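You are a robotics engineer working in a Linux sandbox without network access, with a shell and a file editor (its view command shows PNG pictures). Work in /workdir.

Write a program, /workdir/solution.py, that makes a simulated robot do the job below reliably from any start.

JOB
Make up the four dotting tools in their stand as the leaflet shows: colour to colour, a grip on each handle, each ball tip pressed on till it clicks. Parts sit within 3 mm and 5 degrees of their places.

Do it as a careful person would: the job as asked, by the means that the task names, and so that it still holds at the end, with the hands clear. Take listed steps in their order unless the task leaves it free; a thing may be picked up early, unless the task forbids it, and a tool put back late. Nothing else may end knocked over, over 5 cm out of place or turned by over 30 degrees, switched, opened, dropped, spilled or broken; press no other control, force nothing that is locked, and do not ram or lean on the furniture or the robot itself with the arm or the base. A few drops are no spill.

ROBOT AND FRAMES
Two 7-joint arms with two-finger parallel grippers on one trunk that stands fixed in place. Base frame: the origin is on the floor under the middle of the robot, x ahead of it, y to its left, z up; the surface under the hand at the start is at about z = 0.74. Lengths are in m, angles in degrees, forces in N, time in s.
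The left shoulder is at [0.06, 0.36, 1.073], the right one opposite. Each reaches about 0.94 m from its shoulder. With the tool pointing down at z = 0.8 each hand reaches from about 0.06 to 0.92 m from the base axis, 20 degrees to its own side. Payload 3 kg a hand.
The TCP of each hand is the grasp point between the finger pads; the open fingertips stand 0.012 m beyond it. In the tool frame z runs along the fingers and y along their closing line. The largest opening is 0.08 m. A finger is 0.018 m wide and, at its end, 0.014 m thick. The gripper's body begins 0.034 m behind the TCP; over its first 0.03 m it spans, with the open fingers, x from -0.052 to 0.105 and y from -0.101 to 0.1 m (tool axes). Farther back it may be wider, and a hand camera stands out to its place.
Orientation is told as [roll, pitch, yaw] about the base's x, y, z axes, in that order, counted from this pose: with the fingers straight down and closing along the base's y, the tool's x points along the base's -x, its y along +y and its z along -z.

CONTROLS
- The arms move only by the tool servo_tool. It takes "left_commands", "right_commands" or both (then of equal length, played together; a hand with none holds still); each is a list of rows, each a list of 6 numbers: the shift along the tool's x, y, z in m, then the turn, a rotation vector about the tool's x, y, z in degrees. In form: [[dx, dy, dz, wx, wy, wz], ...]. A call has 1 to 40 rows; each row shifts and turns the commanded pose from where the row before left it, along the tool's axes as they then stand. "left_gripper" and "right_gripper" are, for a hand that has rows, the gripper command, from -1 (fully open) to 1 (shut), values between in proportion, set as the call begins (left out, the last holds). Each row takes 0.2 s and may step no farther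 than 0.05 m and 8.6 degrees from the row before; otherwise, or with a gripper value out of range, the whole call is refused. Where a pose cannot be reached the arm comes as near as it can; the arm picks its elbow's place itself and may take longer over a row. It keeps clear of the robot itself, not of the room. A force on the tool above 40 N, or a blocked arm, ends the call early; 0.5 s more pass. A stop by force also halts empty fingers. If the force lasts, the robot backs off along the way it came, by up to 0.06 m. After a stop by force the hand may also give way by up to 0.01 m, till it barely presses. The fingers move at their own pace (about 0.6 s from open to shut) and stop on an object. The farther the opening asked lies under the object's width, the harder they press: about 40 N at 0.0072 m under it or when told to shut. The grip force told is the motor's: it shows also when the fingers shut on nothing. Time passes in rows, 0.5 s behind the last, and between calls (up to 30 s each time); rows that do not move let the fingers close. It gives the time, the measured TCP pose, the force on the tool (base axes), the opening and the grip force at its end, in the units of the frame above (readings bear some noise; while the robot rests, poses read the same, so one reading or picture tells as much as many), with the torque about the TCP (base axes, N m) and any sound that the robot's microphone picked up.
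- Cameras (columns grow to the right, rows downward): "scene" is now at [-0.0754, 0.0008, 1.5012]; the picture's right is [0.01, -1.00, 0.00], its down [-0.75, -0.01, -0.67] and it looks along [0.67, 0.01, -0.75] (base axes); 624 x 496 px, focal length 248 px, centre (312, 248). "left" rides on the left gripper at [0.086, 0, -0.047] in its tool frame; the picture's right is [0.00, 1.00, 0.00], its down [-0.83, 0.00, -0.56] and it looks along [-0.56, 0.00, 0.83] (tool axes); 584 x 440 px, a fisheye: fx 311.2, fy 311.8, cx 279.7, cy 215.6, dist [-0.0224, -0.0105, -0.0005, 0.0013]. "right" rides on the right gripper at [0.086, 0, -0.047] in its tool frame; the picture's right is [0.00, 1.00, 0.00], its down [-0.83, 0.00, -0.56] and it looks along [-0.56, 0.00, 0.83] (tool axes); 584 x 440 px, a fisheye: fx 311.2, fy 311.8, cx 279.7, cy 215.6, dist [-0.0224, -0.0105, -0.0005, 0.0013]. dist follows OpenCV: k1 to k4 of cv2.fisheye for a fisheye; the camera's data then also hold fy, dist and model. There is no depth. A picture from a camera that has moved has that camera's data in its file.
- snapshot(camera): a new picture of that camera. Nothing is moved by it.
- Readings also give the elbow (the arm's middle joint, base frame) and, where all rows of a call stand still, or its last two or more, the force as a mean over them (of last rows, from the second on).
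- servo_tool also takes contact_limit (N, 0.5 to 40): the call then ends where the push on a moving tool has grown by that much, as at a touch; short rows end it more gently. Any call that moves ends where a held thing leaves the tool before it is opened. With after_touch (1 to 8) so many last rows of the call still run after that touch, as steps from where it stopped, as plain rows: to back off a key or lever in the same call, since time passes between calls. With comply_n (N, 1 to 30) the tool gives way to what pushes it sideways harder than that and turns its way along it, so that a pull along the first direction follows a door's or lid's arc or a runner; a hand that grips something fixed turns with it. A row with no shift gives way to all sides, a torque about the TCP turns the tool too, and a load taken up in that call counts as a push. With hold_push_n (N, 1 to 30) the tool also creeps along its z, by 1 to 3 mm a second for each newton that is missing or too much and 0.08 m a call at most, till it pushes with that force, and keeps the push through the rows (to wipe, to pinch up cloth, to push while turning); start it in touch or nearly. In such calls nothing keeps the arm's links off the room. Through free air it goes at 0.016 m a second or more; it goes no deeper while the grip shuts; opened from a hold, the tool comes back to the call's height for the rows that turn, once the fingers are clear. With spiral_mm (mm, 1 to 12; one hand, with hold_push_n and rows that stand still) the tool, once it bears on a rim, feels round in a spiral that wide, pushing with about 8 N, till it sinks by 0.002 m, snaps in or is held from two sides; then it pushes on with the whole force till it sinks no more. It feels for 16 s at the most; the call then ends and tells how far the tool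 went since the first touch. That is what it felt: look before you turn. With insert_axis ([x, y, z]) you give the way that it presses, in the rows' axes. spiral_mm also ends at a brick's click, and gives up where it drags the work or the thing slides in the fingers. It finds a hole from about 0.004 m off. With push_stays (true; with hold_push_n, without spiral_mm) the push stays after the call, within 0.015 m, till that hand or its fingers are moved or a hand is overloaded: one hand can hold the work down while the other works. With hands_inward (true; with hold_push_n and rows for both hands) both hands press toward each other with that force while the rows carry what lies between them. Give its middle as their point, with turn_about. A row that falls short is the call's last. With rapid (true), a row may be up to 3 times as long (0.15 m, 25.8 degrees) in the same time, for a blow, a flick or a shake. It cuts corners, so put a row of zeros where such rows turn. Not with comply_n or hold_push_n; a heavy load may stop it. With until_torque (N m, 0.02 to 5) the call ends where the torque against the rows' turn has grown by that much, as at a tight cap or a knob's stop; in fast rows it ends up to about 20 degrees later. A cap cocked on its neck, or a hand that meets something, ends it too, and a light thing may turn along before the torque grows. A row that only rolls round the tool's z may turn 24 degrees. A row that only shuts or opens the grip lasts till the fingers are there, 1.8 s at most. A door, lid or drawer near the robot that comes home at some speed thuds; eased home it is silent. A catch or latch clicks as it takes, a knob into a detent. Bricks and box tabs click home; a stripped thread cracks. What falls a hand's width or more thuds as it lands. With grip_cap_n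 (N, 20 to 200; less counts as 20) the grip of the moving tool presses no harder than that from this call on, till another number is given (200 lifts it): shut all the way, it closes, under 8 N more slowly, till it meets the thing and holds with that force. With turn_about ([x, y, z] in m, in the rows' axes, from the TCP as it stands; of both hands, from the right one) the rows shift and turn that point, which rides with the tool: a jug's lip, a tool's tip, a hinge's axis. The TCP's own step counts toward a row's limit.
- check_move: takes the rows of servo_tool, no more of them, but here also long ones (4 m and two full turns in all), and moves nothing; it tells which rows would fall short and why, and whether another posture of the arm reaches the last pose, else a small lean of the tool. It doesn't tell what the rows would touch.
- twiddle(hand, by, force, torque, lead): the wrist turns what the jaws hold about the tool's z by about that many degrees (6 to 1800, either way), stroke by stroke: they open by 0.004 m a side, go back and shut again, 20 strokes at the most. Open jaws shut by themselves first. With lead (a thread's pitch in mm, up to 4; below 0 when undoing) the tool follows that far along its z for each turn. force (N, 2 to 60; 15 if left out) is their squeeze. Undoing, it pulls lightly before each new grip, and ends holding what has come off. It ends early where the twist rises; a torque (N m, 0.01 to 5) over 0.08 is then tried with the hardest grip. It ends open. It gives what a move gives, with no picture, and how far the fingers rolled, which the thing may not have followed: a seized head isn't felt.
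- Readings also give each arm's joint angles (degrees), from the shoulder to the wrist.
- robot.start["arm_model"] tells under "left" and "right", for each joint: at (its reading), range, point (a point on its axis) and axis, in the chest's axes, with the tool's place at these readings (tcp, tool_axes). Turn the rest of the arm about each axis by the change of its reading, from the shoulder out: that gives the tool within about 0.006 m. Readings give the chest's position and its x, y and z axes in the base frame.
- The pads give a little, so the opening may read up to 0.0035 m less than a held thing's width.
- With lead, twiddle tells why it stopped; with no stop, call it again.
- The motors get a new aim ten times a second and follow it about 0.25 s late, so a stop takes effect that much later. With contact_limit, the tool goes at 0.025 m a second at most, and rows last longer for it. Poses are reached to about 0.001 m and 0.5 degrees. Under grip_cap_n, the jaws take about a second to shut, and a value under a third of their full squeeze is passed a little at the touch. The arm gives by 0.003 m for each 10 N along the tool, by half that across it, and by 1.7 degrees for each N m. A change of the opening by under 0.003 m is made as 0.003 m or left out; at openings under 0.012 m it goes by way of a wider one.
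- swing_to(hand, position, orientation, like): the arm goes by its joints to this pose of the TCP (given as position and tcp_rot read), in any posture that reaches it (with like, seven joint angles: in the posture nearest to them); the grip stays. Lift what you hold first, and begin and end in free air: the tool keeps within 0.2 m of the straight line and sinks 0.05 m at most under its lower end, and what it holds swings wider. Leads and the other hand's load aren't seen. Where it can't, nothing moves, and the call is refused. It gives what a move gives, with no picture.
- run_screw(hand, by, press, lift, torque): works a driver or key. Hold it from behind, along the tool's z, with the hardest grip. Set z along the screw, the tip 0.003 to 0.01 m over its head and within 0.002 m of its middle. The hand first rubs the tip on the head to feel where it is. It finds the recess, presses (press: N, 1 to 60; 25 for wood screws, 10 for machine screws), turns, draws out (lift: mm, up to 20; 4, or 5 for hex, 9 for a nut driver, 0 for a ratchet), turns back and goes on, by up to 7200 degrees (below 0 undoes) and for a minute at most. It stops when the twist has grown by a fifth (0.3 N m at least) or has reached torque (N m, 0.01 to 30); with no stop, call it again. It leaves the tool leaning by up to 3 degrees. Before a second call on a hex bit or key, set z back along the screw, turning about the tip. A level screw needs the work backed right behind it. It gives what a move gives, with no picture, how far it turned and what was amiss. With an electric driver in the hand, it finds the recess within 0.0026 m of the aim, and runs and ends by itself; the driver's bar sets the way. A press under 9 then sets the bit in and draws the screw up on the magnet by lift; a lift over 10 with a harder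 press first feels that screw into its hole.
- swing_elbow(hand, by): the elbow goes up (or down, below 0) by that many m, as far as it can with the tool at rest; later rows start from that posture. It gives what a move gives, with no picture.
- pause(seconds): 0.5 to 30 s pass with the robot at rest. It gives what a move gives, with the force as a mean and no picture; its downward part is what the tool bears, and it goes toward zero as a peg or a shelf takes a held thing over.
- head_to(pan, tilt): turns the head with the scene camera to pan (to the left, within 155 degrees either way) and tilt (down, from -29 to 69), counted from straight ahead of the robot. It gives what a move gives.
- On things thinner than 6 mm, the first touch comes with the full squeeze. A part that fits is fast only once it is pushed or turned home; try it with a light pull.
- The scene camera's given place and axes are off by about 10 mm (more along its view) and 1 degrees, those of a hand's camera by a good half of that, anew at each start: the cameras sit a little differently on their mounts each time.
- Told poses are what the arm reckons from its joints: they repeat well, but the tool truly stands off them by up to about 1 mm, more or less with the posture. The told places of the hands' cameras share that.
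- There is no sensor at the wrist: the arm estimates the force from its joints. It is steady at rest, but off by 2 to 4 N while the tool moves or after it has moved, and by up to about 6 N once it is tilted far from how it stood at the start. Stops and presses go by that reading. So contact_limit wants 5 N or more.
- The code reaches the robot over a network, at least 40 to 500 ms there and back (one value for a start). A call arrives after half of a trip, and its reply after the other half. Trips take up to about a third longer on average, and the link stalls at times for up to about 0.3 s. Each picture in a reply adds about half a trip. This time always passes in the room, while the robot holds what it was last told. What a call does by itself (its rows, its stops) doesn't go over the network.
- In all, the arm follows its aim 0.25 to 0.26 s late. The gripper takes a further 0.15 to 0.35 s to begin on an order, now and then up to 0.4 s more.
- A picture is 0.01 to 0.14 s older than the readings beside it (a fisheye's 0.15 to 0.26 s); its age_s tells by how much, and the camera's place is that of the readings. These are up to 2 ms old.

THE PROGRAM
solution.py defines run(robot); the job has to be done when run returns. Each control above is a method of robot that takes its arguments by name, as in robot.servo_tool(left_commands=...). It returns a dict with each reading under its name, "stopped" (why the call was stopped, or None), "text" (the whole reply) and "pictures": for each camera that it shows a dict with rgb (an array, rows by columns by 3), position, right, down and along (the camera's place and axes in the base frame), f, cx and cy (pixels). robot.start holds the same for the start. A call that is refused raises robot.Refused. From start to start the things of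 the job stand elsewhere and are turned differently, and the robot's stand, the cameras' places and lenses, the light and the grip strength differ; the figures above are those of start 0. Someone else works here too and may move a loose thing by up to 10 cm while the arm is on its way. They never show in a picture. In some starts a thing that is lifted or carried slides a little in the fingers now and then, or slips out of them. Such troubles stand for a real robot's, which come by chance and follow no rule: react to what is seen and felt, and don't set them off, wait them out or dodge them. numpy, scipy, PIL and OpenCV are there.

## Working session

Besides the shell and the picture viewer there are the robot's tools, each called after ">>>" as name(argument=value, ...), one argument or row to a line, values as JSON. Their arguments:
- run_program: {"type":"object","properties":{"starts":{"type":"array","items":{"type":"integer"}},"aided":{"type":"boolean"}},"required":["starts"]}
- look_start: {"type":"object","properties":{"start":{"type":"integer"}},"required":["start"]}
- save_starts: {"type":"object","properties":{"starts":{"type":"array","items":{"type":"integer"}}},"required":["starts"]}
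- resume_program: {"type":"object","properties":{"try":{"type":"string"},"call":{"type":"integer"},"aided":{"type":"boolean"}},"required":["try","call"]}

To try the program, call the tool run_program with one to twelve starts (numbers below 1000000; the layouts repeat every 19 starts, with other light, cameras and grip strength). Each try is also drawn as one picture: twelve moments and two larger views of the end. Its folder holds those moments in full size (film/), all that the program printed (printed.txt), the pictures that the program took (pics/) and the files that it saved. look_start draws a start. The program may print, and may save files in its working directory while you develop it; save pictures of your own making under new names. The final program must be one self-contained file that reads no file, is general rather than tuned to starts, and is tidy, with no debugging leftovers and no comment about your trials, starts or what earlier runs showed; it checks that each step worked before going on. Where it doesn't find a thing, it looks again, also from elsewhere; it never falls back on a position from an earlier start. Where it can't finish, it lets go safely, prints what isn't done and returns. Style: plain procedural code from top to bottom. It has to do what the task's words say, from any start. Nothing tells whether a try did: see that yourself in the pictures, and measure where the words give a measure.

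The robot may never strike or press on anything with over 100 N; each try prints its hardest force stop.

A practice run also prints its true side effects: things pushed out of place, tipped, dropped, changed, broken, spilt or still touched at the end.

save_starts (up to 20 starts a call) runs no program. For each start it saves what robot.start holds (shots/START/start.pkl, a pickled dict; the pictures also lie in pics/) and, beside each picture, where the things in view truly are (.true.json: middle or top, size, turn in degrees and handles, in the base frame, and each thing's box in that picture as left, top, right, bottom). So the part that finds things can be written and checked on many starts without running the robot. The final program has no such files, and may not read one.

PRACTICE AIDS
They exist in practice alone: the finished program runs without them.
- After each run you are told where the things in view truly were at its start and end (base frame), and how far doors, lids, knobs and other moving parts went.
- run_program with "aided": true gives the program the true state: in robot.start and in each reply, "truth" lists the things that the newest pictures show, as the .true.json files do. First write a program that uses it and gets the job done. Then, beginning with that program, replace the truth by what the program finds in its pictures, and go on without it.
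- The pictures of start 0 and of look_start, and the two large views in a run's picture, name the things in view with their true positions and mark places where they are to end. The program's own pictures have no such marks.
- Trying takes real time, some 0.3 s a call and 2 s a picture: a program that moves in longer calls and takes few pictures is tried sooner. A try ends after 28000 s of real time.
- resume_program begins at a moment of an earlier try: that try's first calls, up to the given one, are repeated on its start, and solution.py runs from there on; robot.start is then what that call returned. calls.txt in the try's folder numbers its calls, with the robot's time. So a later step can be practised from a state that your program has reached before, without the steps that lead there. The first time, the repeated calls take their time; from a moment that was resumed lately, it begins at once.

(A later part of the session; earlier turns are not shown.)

```bash
cd /workdir; ls; wc -l src/*.py; cat src/a_head.py src/b_camera.py
```

```text
aided1.py
aided2.py
body.py
build.sh
data.py
dev.py
fk.py
geo.py
jstat.py
layouts.pkl
lib.py
lib0.py
mont.py
mounts.pkl
o1.txt
o2.txt
o3.txt
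pics
runs
shots
show.py
slipcheck.py
solution.py
spots.pkl
src
src_v1
st1.py
st2.py
st3.py
standfit.py
start0
t1.py
t10.py
t11.py
t12.py
t13.py
t14.py
t15.py
t16.py
t17.py
t18.py
t2.py
t3.py
t4.py
t5.py
t6.py
t7.py
t8.py
t9.py
tab.py
wide.pkl
zoom.py
   91 src/a_head.py
   67 src/b_camera.py
  109 src/c_stand.py
  146 src/d_outline.py
   92 src/e_spot.py
  236 src/f_motion.py
  463 src/g_job.py
 1204 total
"""Makes up four dotting tools in their stand: handles first, then grips, then ball tips.

Everything is found with the hands' cameras, which are first calibrated on the dots painted on the stand.
"""
import itertools

import cv2
import numpy as np
from scipy.optimize import least_squares
from scipy.spatial.transform import Rotation

UP = np.array([0.0, 0.0, 1.0])
TABLE = 0.74
SIDE = {"left": 1, "right": -1}
OTHER = {"left": "right", "right": "left"}
KINDS = ["handle", "grip", "tip"]
COLOURS = ["red", "yellow", "green", "blue"]
PURITY = {"red": (0.3, 0.55), "yellow": (0.35, 0.55), "green": (0.12, 0.3), "blue": (0.2, 0.4), "grey": (-0.36, -0.22)}

# The stand: four holes in a row, each in a painted flower of dots (count, ring radius, first angle, dot radius).
STAND_TOP = 0.778
HOLE_PITCH = 0.06
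FLOWER = [(12, 0.0115, 0, 0.0024), (12, 0.0185, 15, 0.0038)]

# The parts' turned outlines in mm: height, radius, and the surface up to the next row (1 is paint).
HANDLE = [(0, 0, 1), (0, 5.1, 1), (1.4, 6.5, 1), (61.8, 6.5, 1), (62.1, 6.2, 1), (62.1, 4.6, 0), (91.1, 4.6, 0),
          (92.4, 3.6, 0), (92.4, 3.1, 2), (100.3, 2.9, 2), (101, 2.2, 2), (101, 0, 2)]
GRIP = [(0, 0, 2), (0, 4.9, 0), (0, 8.8, 0), (28.8, 8.8, 0), (28.8, 4.9, 2), (28.8, 0, 2)]
TIP = [(0, 0, 2), (0, 3.5, 1), (0, 7.1, 1), (16.6, 7.1, 1), (16.6, 6.2, 0), (23, 2.0, 0), (33.7, 1.0, 0)]
TIP_STEM = 33.8
BALL_RADIUS = {"red": 1.5, "yellow": 2.5, "green": 4, "blue": 6}

# Over the stand's top: where a part's lower end sits, and where it meets its hole or pin.
SEAT = {"handle": -0.028, "grip": 0.034, "tip": 0.064}
ENTRY = {"handle": 0.0, "grip": 0.073, "tip": 0.073}
# Over a part's lower end: where it is held standing, and where it is held lying.
GRASP_HEIGHT = {"handle": 0.08, "grip": 0.021, "tip": 0.015}
BODY_GRASP = 0.032
# The share of a part's outline that shows in a clear view of it, and in a poor one.
CLEAR = {"handle": 0.42, "grip": 0.48, "tip": 0.33}
FAINT = {"handle": 0.25, "grip": 0.3, "tip": 0.22}
EDGE_NOISE = 1.5

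# The arm's links, and boxes round the hand in the tool's frame.
UPPER_ARM, FOREARM, WRIST_OFFSET, WRIST_BACK = 0.3266, 0.3928, 0.088, 0.207
HAND_BOXES = np.array([((-0.02, -0.103, -0.1), (0.02, 0.103, -0.034)),
                       ((-0.053, -0.017, -0.087), (-0.02, 0.017, -0.046)),
                       ((0.02, -0.022, -0.075), (0.105, 0.022, -0.034)),
                       ((-0.05, -0.05, -0.25), (0.05, 0.05, -0.1)),
                       ((-0.011, -0.046, -0.034), (0.011, 0.046, -0.008)),
                       ((-0.009, -0.031, -0.008), (0.009, 0.031, 0.012))])
HAND_CORNERS = np.array([corner for box in HAND_BOXES for corner in itertools.product(*box.T)])

# The window on the right: how near the hand may come to its sill and its frame, and the elbow to either.
SILL_Y, SILL_TOP, WINDOW_Y, ELBOW_Y = -0.495, 0.86, -0.54, -0.44

OPEN = 0.03
CRUISE = 0.93
PARKED = np.array([0.52, 0.39, 1.0])
PARKED_JOINTS = [0, -6, 0, 138, 0, 48, 0]
TILTS = [0, 10, 20, 30, 40]
RELAY_COST = 8
LOOKOUTS = np.array([(x, y) for x in (0.54, 0.74) for y in (-0.34, -0.12, 0.12, 0.38)])

S = {}


class Setback(Exception):
    """A step did not work."""


def unit(v):
    return v / (np.linalg.norm(v, axis=-1, keepdims=True) + 1e-12)


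def turn(rotation_vector):
    return cv2.Rodrigues(np.asarray(rotation_vector, float))[0]


def heading(degrees):
    return np.array([np.cos(np.radians(degrees)), np.sin(np.radians(degrees)), 0.0])


def bearing(v):
    return np.degrees(np.arctan2(v[1], v[0]))


def apart(a, b):
    """The distance between two places, seen from above."""
    return np.linalg.norm(a[:2] - b[:2])


# ---------------------------------------------------------------- cameras

def make_view(picture, mount):
    """A hand camera's picture, with the camera's place corrected for how it really sits on its mount."""
    u, _, v = np.linalg.svd(np.column_stack([picture["right"], picture["down"], picture["along"]]))
    view = dict(picture, told=(np.array(picture["position"], float), u @ v))
    view["rgb"] = cv2.GaussianBlur(picture["rgb"].astype(np.float32), (0, 0), 0.6)
    return remounted(view, mount)


def remounted(view, mount):
    position, frame = view["told"]
    return dict(view, position=position + frame @ mount[:3], frame=frame @ turn(mount[3:]))


def project(view, points):
    q = (points - view["position"]) @ view["frame"]
    r = np.hypot(q[..., 0], q[..., 1]) + 1e-12
    angle = np.minimum(np.arctan2(r, q[..., 2]), 1.5)
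    k, square = view["dist"], angle * angle
    scale = angle * (1 + square * (k[0] + square * (k[1] + square * (k[2] + square * k[3])))) / r
    return np.stack([view["cx"] + view["f"] * scale * q[..., 0], view["cy"] + view["fy"] * scale * q[..., 1]], -1)


def in_picture(view, pixels, margin=3):
    height, width = view["rgb"].shape[:2]
    u, v = pixels[..., 0], pixels[..., 1]
    inside_lens = np.hypot(u - view["cx"], v - view["cy"]) < view["f"] - margin
    return (u > margin) & (u < width - 1 - margin) & (v > margin) & (v < height - 1 - margin) & inside_lens


def sample(image, pixels):
    """The image's values at an array of pixel places of any shape."""
    flat = pixels.reshape(-1, 2).astype(np.float32)
    padded = np.pad(flat, ((0, 1024 - len(flat) % 1024), (0, 0))).reshape(-1, 1024, 2)
    values = cv2.remap(image, padded, None, cv2.INTER_LINEAR).reshape((-1,) + image.shape[2:])
    return values[:len(flat)].reshape(pixels.shape[:-1] + image.shape[2:])


def plane_grid(centre, half, cell):
    """Points of a level square round centre; the first index runs along x, the second along y."""
    steps = np.arange(-round(half / cell), round(half / cell) + 1) * cell
    return centre + np.stack(np.meshgrid(steps, steps, [0.0], indexing="ij"), -1)[:, :, 0]


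def purity(rgb, colour):
    """How far the colour's own channels stand out above the others, as a share of the brightness."""
    r, g, b = rgb[..., 0], rgb[..., 1], rgb[..., 2]
    if colour == "red":
        lead = r - np.maximum(g, b)
    elif colour == "yellow":
        lead = np.minimum(r, g) - b
    elif colour == "green":
        lead = g - np.maximum(r, b)
    elif colour == "blue":
        lead = b - np.maximum(r, g)
    else:
        lead = rgb.min(-1) - rgb.max(-1)
    return lead / (np.maximum(np.maximum(r, g), b) + 12)


def likeness(rgb, colour):
    """From 0 to 1: how much these pixels look like that paint."""
    low, high = PURITY[colour]
    return np.clip((purity(rgb, colour) - low) / (high - low), 0, 1)
```

```bash
cd /workdir; cat src/d_outline.py src/e_spot.py
```

```text
# ---------------------------------------------------------------- the parts' shapes, and fitting them to pictures
# A part is a dict: kind, colour, base (the middle of its lower end) and axis (toward its upper end).

def profile(part):
    """The part's turned outline: rows of height, radius and whether the stretch up to the next row is painted."""
    if part["kind"] == "handle":
        rows = HANDLE
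    elif part["kind"] == "grip":
        rows = GRIP
    else:
        radius = BALL_RADIUS[part["colour"]]
        rows = TIP + [(TIP_STEM + radius * (1 + np.sin(a)), radius * np.cos(a), 0) for a in np.radians(np.arange(-45, 91, 22.5))]
    return np.array(rows, float) * [0.001, 0.001, 1]


def length(part):
    return profile(part)[-1, 0]


def along(part, height):
    return part["base"] + height * part["axis"]


def across(axis, toward):
    """A frame whose z is the axis and whose x points as nearly as it can the given way."""
    x = unit(toward - axis * (toward @ axis))
    return np.column_stack([x, np.cross(axis, x), axis])


def outline(part, view):
    """Points on the part's edges as this view shows them, with the edges' directions and whether paint ends there."""
    shape = profile(part)
    frame = across(part["axis"], view["position"] - part["base"] + 1e-6)
    eye = (view["position"] - part["base"]) @ frame
    steps = np.diff(shape[:, :2], axis=0)
    normals = unit(np.column_stack([steps[:, 0], -steps[:, 1]]))
    points, tangents, painted = [], [], []

    def facing(i, angle):
        return normals[i, 0] * (eye[0] * np.cos(angle) - shape[i, 1]) + normals[i, 1] * (eye[2] - shape[i, 0]) > 0

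    for i, (height, radius, paint) in enumerate(shape[:-1]):
        if i > 0:
            angle = np.linspace(-np.pi, np.pi, max(8, int(radius / 0.0002)), endpoint=False)
            below, above = facing(i - 1, angle), facing(i, angle)
            angle = angle[(below != above) | (below & above & (shape[i - 1, 2] != paint))]
            points.append(np.column_stack([radius * np.cos(angle), radius * np.sin(angle), np.full(len(angle), height)]))
            tangents.append(np.column_stack([-np.sin(angle), np.cos(angle), np.zeros(len(angle))]))
            painted.append(np.full(len(angle), 1 in (paint, shape[i - 1, 2])))
        count = int(np.linalg.norm(steps[i]) / 0.0016)
        if count and normals[i, 0] > 0.1:
            cosine = (radius - normals[i, 1] * (eye[2] - height) / normals[i, 0]) / max(eye[0], 1e-6)
            for angle in np.arccos(cosine) * np.array([-1, 1]) if abs(cosine) < 1 else []:
                lift = np.array([[0, 0, 1], [np.cos(angle), np.sin(angle), 0]])
                points.append((shape[i, :2] + (np.arange(count)[:, None] + 0.5) / count * steps[i]) @ lift)
                tangents.append(np.tile(unit(steps[i] @ lift), (count, 1)))
                painted.append(np.full(count, paint == 1))
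    points, tangents, painted = (np.concatenate(column) for column in (points, tangents, painted))
    ray = points[:, None] + unit(eye - points)[:, None] * np.geomspace(0.0004, 0.08, 30)[:, None]
    inside = np.hypot(ray[..., 0], ray[..., 1]) < np.interp(ray[..., 2], shape[:, 0], shape[:, 1], 0, 0) - 0.0001
    points, tangents = part["base"] + points @ frame.T, tangents @ frame.T
    shown = ~inside.any(1) & ~hidden(view, points) & in_picture(view, project(view, points))
    if part.get("sunk"):
        shown &= (points - part["base"]) @ part["axis"] > part["sunk"]
    return points[shown], tangents[shown], painted[shown]


def hidden(view, points):
    """Which points lie behind a finger."""
    blocked = np.zeros(len(points), bool)
    for position, frame, opening in view["hands"]:
        start, way = (view["position"] - position) @ frame, (points - view["position"]) @ frame + 1e-9
        inner = opening / 2 - 0.001
        for side in (-1, 1):
            for low, high in (((-0.01, inner, -0.009), (0.01, inner + 0.016, 0.013)), ((-0.012, inner + 0.005, -0.04), (0.012, inner + 0.03, -0.005))):
                cuts = np.sort([(np.multiply(corner, (1, side, 1)) - start) / way for corner in (low, high)], axis=0)
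                enter, leave = cuts[0].max(1), cuts[1].min(1)
                blocked |= (enter < leave) & (enter < 1) & (leave > 0)
    return blocked


def edges_near(part, view, reach):
    """For each point of the outline, the likeliest edge within reach pixels: points, normals, pixels and strengths."""
    points, tangents, painted = outline(part, view)
    pixels = project(view, points)
    run = unit(project(view, points + 1e-4 * tangents) - pixels)
    normals = run[:, ::-1] * [1, -1]
    offsets = np.arange(-reach - 3, reach + 3.01, 0.5)
    line = pixels[:, None] + normals[:, None] * offsets[:, None]
    values = sum(sample(view["rgb"], line + run[:, None] * k) for k in (-1, 0, 1)) / 3
    contrast = np.linalg.norm(values[:, 7:-3] - values[:, 3:-7], axis=2) / (15 + np.linalg.norm(values, axis=2).mean(1, keepdims=True))
    if painted.any():
        paint = likeness(values, part["colour"])
        contrast = contrast * np.where(painted[:, None], 0.15 + np.abs(paint[:, 10:] - paint[:, :-10]), 1)
    offsets = offsets[5:-5]
    peak = (contrast[:, 1:-1] >= contrast[:, :-2]) & (contrast[:, 1:-1] >= contrast[:, 2:])
    best = 1 + np.argmax(peak * np.sqrt(contrast[:, 1:-1]) * np.exp(-(offsets[1:-1] / reach) ** 2), axis=1)
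    rows = np.arange(len(points))
    before, top, after = (contrast[rows, best + k] for k in (-1, 0, 1))
    shift = offsets[best] + np.clip(0.25 * (after - before) / (2 * top - before - after + 1e-6), -0.25, 0.25)
    strength = peak[rows, best - 1] * top ** 2 / (top ** 2 + 0.08 ** 2)
    return points, normals, pixels + normals * shift[:, None], strength, shift


def fit_part(views, guess, sideways, spread, pivot=0.0, starts=((0, 0, 0, 0, 0),)):
    """Moves a guessed part till its outline lies on the pictures' edges.

    spread tells how far off the guess may be: sideways, across that, along the axis (m, at the height pivot),
    and in its lean sideways and across that (radians). The result's "match" is the share of its outline that shows.
    """
    frame, spread = across(guess["axis"], sideways), np.array(spread, float)

    def posed(x):
        shift = x * spread
        axis = unit(frame @ np.r_[shift[3:], 1])
        return dict(guess, base=along(guess, pivot) + frame @ shift[:3] - pivot * axis, axis=axis)

    fits = []
    for start in starts:
        x = np.array(start, float)
        for reach in (7, 5, 4, 3, 2, 2):
            part, slopes, gaps, strengths = posed(x), [], [], []
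            for view in views:
                points, normals, _, strength, shift = edges_near(part, view, reach)
                arm = points - along(part, pivot)
                moves = [np.tile(frame[:, k], (len(points), 1)) for k in range(3)] + [np.cross(frame[:, 1], arm), np.cross(arm, frame[:, 0])]
                slopes.append(np.column_stack([((project(view, points + 1e-5 * m) - project(view, points)) * normals).sum(1) / 1e-5 for m in moves]))
                gaps.append(shift)
                strengths.append(strength)
            slopes, gaps, strengths = np.concatenate(slopes) * spread, np.concatenate(gaps), np.concatenate(strengths)
            step = np.zeros(5)
            for scale in (reach, reach / 2, reach / 4):
                weight = strengths / (1 + ((gaps - slopes @ step) / scale) ** 2) ** 2 / EDGE_NOISE ** 2
                step = np.linalg.solve(slopes.T @ (weight[:, None] * slopes) + np.eye(5), slopes.T @ (weight * gaps) - x)
            x = x + step
        match = (strengths * np.exp(-(gaps - slopes @ step) ** 2)).sum() / max(len(gaps), 20)
        fits.append(dict(posed(x), match=match, support=(match - 0.25) * len(gaps), stray=np.linalg.norm(x)))
    return max(fits, key=lambda fit: fit["match"] - 0.003 * fit["stray"] ** 2)


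def fit_still(view, part):
    """Tells how well one view shows a part just where it is thought to be."""
    spread = [0.0004, 0.0004, 0.0004, 0.004, 0.004]
    return fit_part([view], part, view["frame"][:, 0], spread, length(part) / 2)["match"]


# ---------------------------------------------------------------- spotting loose parts

def upright(kind, colour, place, floor=TABLE + 0.003):
    return dict(kind=kind, colour=colour, base=np.r_[place[:2], floor], axis=UP)


def lying(kind, colour, place, middle, yaw, height):
    return dict(kind=kind, colour=colour, base=np.r_[place[:2], height] - middle * heading(yaw), axis=heading(yaw))


def is_upright(part):
    return part["axis"][2] > 0.7


def middle(part):
    return along(part, length(part) / 2)


def paint_guesses(view, kind, colour, around, half):
    """Guesses from patches of that colour which have about the size of a handle's body or a tip's collar."""
    grid = plane_grid(np.r_[around[:2], TABLE + 0.013], half, 0.001)
    pixels = project(view, grid)
    patches = (likeness(sample(view["rgb"], pixels), colour) > 0.4) & in_picture(view, pixels)
    patches = cv2.morphologyEx(patches.astype(np.uint8), cv2.MORPH_CLOSE, np.ones((3, 3)))
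    count, labels, stats, _ = cv2.connectedComponentsWithStats(patches)
    low, high = (350, 2200) if kind == "handle" else (35, 600)
    guesses = []
    for label in range(1, count):
        if not low < stats[label, cv2.CC_STAT_AREA] < high:
            continue
        points = grid[labels == label]
        centre = points.mean(0)
        sizes, directions = np.linalg.eigh(np.cov(points[:, :2].T))
        if kind == "handle" and 0.04 < np.sqrt(12 * sizes[1]) < 0.09:
            guesses += [lying(kind, colour, centre, 0.031, bearing(directions[:, 1]) + flip, centre[2] + 0.002) for flip in (0, 180)]
        elif kind == "tip" and np.sqrt(12 * sizes[1]) < 0.04:
            guesses.append(upright(kind, colour, centre, TABLE + 0.005))
    return guesses


def ring_guesses(view, around, half):
    """Guesses from grey rings with a dark middle, as the top of a standing grip is."""
    grid = plane_grid(np.r_[around[:2], TABLE + 0.033], half, 0.001)
    pixels = project(view, grid)
    top = sample(view["rgb"], pixels)
    grey, tone = np.log(top.min(2) + 8), np.log(top.max(2) + 8)
    ring = [cv2.warpAffine(grey, np.c_[np.eye(2), 6.8 * heading(a)[:2]], grey.shape) for a in range(0, 360, 30)]
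    strength = (np.sort(ring, axis=0)[1] - cv2.GaussianBlur(tone, (0, 0), 1.8)) * in_picture(view, pixels, 12)
    peaks = np.argwhere((strength == cv2.dilate(strength, np.ones((11, 11)))) & (strength > 0.12))
    peaks = sorted(peaks, key=lambda p: -strength[tuple(p)])[:16]
    return [upright("grip", "grey", grid[tuple(p)], TABLE + 0.004) for p in peaks]


def fit_loose(views, guess, slack):
    """Fits a part that stands or lies by itself, from a guess that may be off by slack."""
    if is_upright(guess):
        sideways, spread = heading(0), [slack, slack, 0.003, 0.006, 0.006]
        nudges = [(0, 0, 0, 0, 0), (1, 0, 0, 0, 0), (-1, 0, 0, 0, 0), (0, 1, 0, 0, 0), (0, -1, 0, 0, 0)]
    else:
        sideways, spread = np.cross(UP, guess["axis"]), [slack, 0.005, slack, slack / length(guess) * 2, 0.01]
        nudges = [(0, 0, 0, 0, 0), (0, 0, 1, 0, 0), (0, 0, -1, 0, 0), (0, -1.5, 0, 0, 0)]
    return fit_part(views, guess, sideways, spread, length(guess) / 3, nudges)


def paint_share(view, part):
    """How much of a handle's body, a grip or a tip's collar has its colour in this view."""
    top, radius = profile(part)[3, :2]
    frame = across(part["axis"], view["position"] - part["base"])
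    heights = np.linspace(part.get("sunk", 0) + 0.003, top - 0.002, 8)
    points = [radius * heading(angle) + UP * height for angle in range(-40, 41, 20) for height in heights]
    return likeness(sample(view["rgb"], project(view, part["base"] + np.array(points) @ frame.T)), part["colour"]).mean()


def spot(views, kind, colour, around, half):
    """The loose parts of this sort near a place that all the views agree on."""
    glimpses = [fit_loose([view], guess, 0.003) for view in views for guess in
                (ring_guesses(view, around, half) if kind == "grip" else paint_guesses(view, kind, colour, around, half))]
    fits = [fit_loose(views, glimpse, 0.003) for glimpse in distinct(glimpses, 0.005) if glimpse["match"] > FAINT[kind]]
    parts = [part for part in fits if not over_stand(middle(part), 0.005)
             and all(fit_still(view, part) > FAINT[kind] and paint_share(view, part) > 0.3 for view in views)]
    return distinct(parts, 0.05 if kind == "handle" else 0.015)


def distinct(parts, spacing):
    """The best supported of any parts that lie nearer together than spacing."""
    kept = []
    for part in sorted(parts, key=lambda part: -part["support"]):
        if all(apart(middle(part), middle(other)) > spacing for other in kept):
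            kept.append(part)
    return kept
```

```bash
cd /workdir; cat src/f_motion.py
```

```text
# ---------------------------------------------------------------- moving the arms
# A hand's pose is (position, [roll, pitch, yaw]). Yaw is counted on past 180, so it also tells how the wrist is wound.

def axes(angles):
    return Rotation.from_euler("xyz", angles, degrees=True).as_matrix() * [-1, 1, -1]


def angles_of(frame):
    return Rotation.from_matrix(frame * [-1, 1, -1]).as_euler("xyz", degrees=True)


def measured(hand):
    angles = np.array(S["reply"][hand + "_tcp_rot"], float)
    if hand in S["aim"]:
        angles[2] += 360 * np.round((S["aim"][hand][1][2] - angles[2]) / 360)
    return np.array(S["reply"][hand + "_position"], float), angles


def opening_of(hand):
    return S["reply"][hand + "_grip_width"]


def push_on(hand):
    return S["reply"][hand + "_contact_force"][2]


def rows_between(start, goal, step):
    """Rows that carry the wrist along a straight line while the tool turns, each with the pose it leads to."""
    (p0, a0), (p1, a1) = start, goal
    z0, z1 = axes(a0)[:, 2], axes(a1)[:, 2]
    count = int(max(1, np.ceil(np.linalg.norm(p1 - p0) / step), np.ceil(np.abs(a1 - a0).max() / 8)))
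    while True:
        rows, last, last_frame = [], p0, axes(a0)
        for share in np.arange(1, count + 1) / count:
            angles = a0 + share * (a1 - a0)
            frame = axes(angles)
            position = p0 + share * (p1 - p0) + WRIST_BACK * (frame[:, 2] - z0 - share * (z1 - z0)) * [1, 1, 0]
            row = np.r_[(position - last) @ last_frame, np.degrees(Rotation.from_matrix(last_frame.T @ frame).as_rotvec())]
            rows.append((row, (position, angles)))
            last, last_frame = position, frame
        if all(np.linalg.norm(row[:3]) <= 1.001 * step and np.linalg.norm(row[3:]) <= 8.3 for row, _ in rows):
            return rows
        count += 1


def move(hand, poses, opening=None, step=0.035, **feel):
    """Goes through the poses. With options for feeling, tells whether it was stopped; without, a stop is a setback."""
    rows, last = [], S["aim"][hand]
    for position, angles in poses:
        goal = np.array(position, float), np.array(angles, float)
        rows += rows_between(last, goal, step)
        last = goal
    for first in range(0, len(rows), 40):
        batch = rows[first:first + 40]
        order = {hand + "_commands": [row.tolist() for row, _ in batch]}
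        if opening is not None:
            order[hand + "_gripper"] = float(1 - opening / 0.04)
        reply = S["reply"] = S["robot"].servo_tool(**order, **feel)
        S["clicks"] += "heard: snap" in reply["text"]
        frame = axes(reply[hand + "_tcp_rot"])
        S["aim"][hand] = min((pose for _, pose in batch), key=lambda pose: np.linalg.norm(axes(pose[1]) - frame))
        wanted, reached = batch[-1][1], measured(hand)
        short = not feel and np.linalg.norm(reached[0] - wanted[0]) > 0.005
        if reply["stopped"] or short or "hold_push_n" in feel:
            S["aim"][hand] = reached
        else:
            S["aim"][hand] = wanted if feel else tuple(w + 0.25 * (r - w) for w, r in zip(wanted, reached))
        if reply["stopped"]:
            if not feel:
                raise Setback(f"the {hand} hand was stopped: {reply['stopped']}")
            return True
    if not feel and np.linalg.norm(reached[0] - wanted[0]) > 0.02:
        raise Setback(f"the {hand} hand did not get there")
    return False


def shift(hand, by, **options):
    position, angles = S["aim"][hand]
    return move(hand, [(position + by, angles)], **options)


def set_jaws(hand, opening):
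    move(hand, [S["aim"][hand]] * 3, opening)


def settle(hand, position, angles):
    """Goes to a nearby pose and takes out what the joints' friction leaves."""
    move(hand, [(position, angles)], step=0.012)
    for _ in range(3):
        error = position - measured(hand)[0]
        if np.linalg.norm(error[:2]) < 0.0005:
            break
        shift(hand, error, grip_cap_n=200)


def travel(hand, position, angles, opening=None, height=CRUISE):
    """Goes up, over and down, and comes to rest there."""
    here, turned = S["aim"][hand]
    level = max(height, min(here[2], position[2]))
    poses = [(np.r_[here[:2], level], turned)] if here[2] < level - 0.001 else []
    poses += [(np.r_[position[:2], max(level, position[2])], angles), (position, angles), (position, angles)]
    move(hand, poses, opening)


def park(hand):
    place = PARKED * [1, SIDE[hand], 1]
    if np.linalg.norm(S["aim"][hand][0] - place) > 0.02:
        travel(hand, place, [0, 0, 0], height=0.96)


def swing_back(hand):
    """Parks an arm by its joints, out of a posture that straight moves do not get it out of."""
    place = PARKED * [1, SIDE[hand], 1]
    try:
        S["reply"] = S["robot"].swing_to(hand=hand, position=place.tolist(), orientation=[0, 0, 0], like=PARKED_JOINTS)
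    except S["robot"].Refused as refusal:
        print(f"The {hand} arm cannot be parked: {refusal}")
    else:
        S["aim"][hand] = place, np.zeros(3)
        S["aim"][hand] = measured(hand)


def look(hand):
    view = make_view(S["robot"].snapshot(camera=hand)["pictures"][hand], S["mount"][hand])
    view["hands"] = [(measured(h)[0], axes(measured(h)[1]), opening_of(h)) for h in SIDE]
    return view


def to_tool(hand, part):
    position, angles = measured(hand)
    return dict(part, base=(part["base"] - position) @ axes(angles), axis=part["axis"] @ axes(angles))


def to_room(hand, part):
    position, angles = measured(hand)
    return dict(part, base=position + axes(angles) @ part["base"], axis=axes(angles) @ part["axis"])


# ---------------------------------------------------------------- choosing poses

def shoulder(hand):
    return np.array([0.06, 0.36 * SIDE[hand], 1.073])


def strain(hand, position, angles):
    """How awkward a pose is for the arm: infinite beyond its reach, its wrist's range or the room beside it."""
    frame = axes(angles)
    tool = frame[:, 2]
    span = position - WRIST_BACK * tool - shoulder(hand)
    distance = np.linalg.norm(span) - 0.08
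    bend = np.arccos(np.clip((distance ** 2 + FOREARM ** 2 - UPPER_ARM ** 2) / (2 * distance * FOREARM), -1, 1))
    plane = across(unit(span), -UP)
    forearm = plane @ [np.sin(bend + 0.21), 0, np.cos(bend + 0.21)]
    outward = across(tool, forearm)[:, 0]
    reach = np.linalg.norm(span - WRIST_OFFSET * outward)
    wrist_bend = np.degrees(np.arccos(forearm @ tool))
    wound = -SIDE[hand] * np.degrees(np.arctan2(outward @ frame[:, 1], -outward @ frame[:, 0]))
    wound += 360 * np.round(((angles[2] - bearing(span)) * SIDE[hand] - wound) / 360)
    swivel = np.interp(wound, [-170, -130, -80, -30], [70, 45, 30, 12]) + 45 * max(0, tool @ plane[:, 1]) * (wound < -60)
    elbow = shoulder(hand) + plane @ [0, -FOREARM * np.sin(bend) * np.sin(np.radians(swivel)), distance - FOREARM * np.cos(bend)]
    if not 0.24 < reach < 0.712 or not -200 < wound < 110 or position[1] * SIDE[hand] < -0.18:
        return np.inf
    return ((max(0, reach - 0.67) / 0.025) ** 2 + (max(0, 20 - wrist_bend) / 12) ** 2
            + (max(0, wound - 70, -160 - wound) / 22) ** 2 + abs(wound) / 200 + (max(0, ELBOW_Y - elbow[1]) / 0.008) ** 2)


def post(place, top, radius):
    """An upright obstacle, as a column of balls (x, y, z, radius)."""
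    return [[place[0], place[1], z, radius] for z in np.arange(top - 0.7 * radius, TABLE, -0.006)]


def stand_posts(skip=None):
    """The stand, and what stands in it but for one colour, as obstacles."""
    stand = S["stand"]
    balls = [[*on_stand(stand, np.array([x, y, -0.008])), 0.008]
             for x in np.linspace(-0.118, 0.118, 21) for y in np.linspace(-0.038, 0.026, 6)]
    for colour, kinds in S["fitted"].items():
        if kinds and colour != skip:
            top = seated(kinds[-1] if "tip" in kinds else "handle", colour)
            balls += post(top["base"], along(top, length(top))[2], 0.008)
    return balls


def room_cost(position, frame):
    """How near the hand comes to the window, or to the leaflet that leans back somewhere behind the stand."""
    x, y, z = (position + HAND_CORNERS @ frame.T).T
    window = (np.where(z < SILL_TOP, SILL_Y, WINDOW_Y) - y).max()
    foot = max(hole(S["stand"], colour)[0] for colour in COLOURS) + 0.075
    leaflet = np.where(np.abs(y) < 0.28, x - foot - 0.5 * (z - TABLE), 0).max()
    return (max(0, window) / 0.012) ** 2 + min(3, (max(0, leaflet) / 0.015) ** 2)


def pose_cost(hand, position, angles, balls):
    """The strain of a pose, and more near an obstacle or near a pose that failed; infinite where it would touch."""
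    cost, frame = strain(hand, position, angles), axes(angles)
    if cost == np.inf:
        return cost
    centres = (balls[:, :3] - position) @ frame
    gap = min((np.linalg.norm(np.maximum(0, np.maximum(low - centres, centres - high)), axis=1) - balls[:, 3]).min()
              for low, high in HAND_BOXES)
    cost += sum(2 for place, turned in S["failed"] if apart(place, position) < 0.02 and np.linalg.norm(axes(turned) - frame) < 0.6)
    return cost + room_cost(position, frame) + (max(0, 0.012 - gap) / 0.005) ** 2 if gap > 0.002 else np.inf


def best_yaw(hand, base, hold, balls):
    """The cheapest pose in which a part held like this stands upright with its base at that place: cost and pose."""
    balls = np.array(balls)
    poses = [upright_pose(base, hold, yaw) for yaw in range(-252, 253, 6)]
    return min(((pose_cost(hand, *pose, balls), pose) for pose in poses), key=lambda option: option[0])


def upright_pose(base, hold, yaw):
    x, y, z = hold["axis"] * [-1, 1, -1]
    angles = np.array([np.degrees(np.arctan2(y, z)), -np.degrees(np.arctan2(x, np.hypot(y, z))), yaw])
    return base - axes(angles) @ hold["base"], angles


def top_hold(kind, tilt):
    """A standing part in the tool's frame, when it is taken from above with the camera raised by tilt."""
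    axis = axes([0, tilt, 0])[2]
    fingertips = 0.012 * np.cos(np.radians(tilt)) + 0.009 * np.sin(np.radians(tilt))
    return dict(base=-max(GRASP_HEIGHT[kind], fingertips + 0.002) * axis, axis=axis)


def seated(kind, colour):
    """The part as it is to end."""
    part = dict(kind=kind, colour="grey" if kind == "grip" else colour, base=hole(S["stand"], colour) + UP * SEAT[kind], axis=UP)
    return dict(part, sunk=0.002 - SEAT[kind]) if kind == "handle" else part


def placing_costs(kind, colour):
    """For each hand and tilt of its hold, the cost of seating this part."""
    base, balls = seated(kind, colour)["base"], stand_posts(colour)
    return {(hand, tilt): best_yaw(hand, base, top_hold(kind, tilt), balls)[0] + tilt / 15 for hand in SIDE for tilt in TILTS}
```

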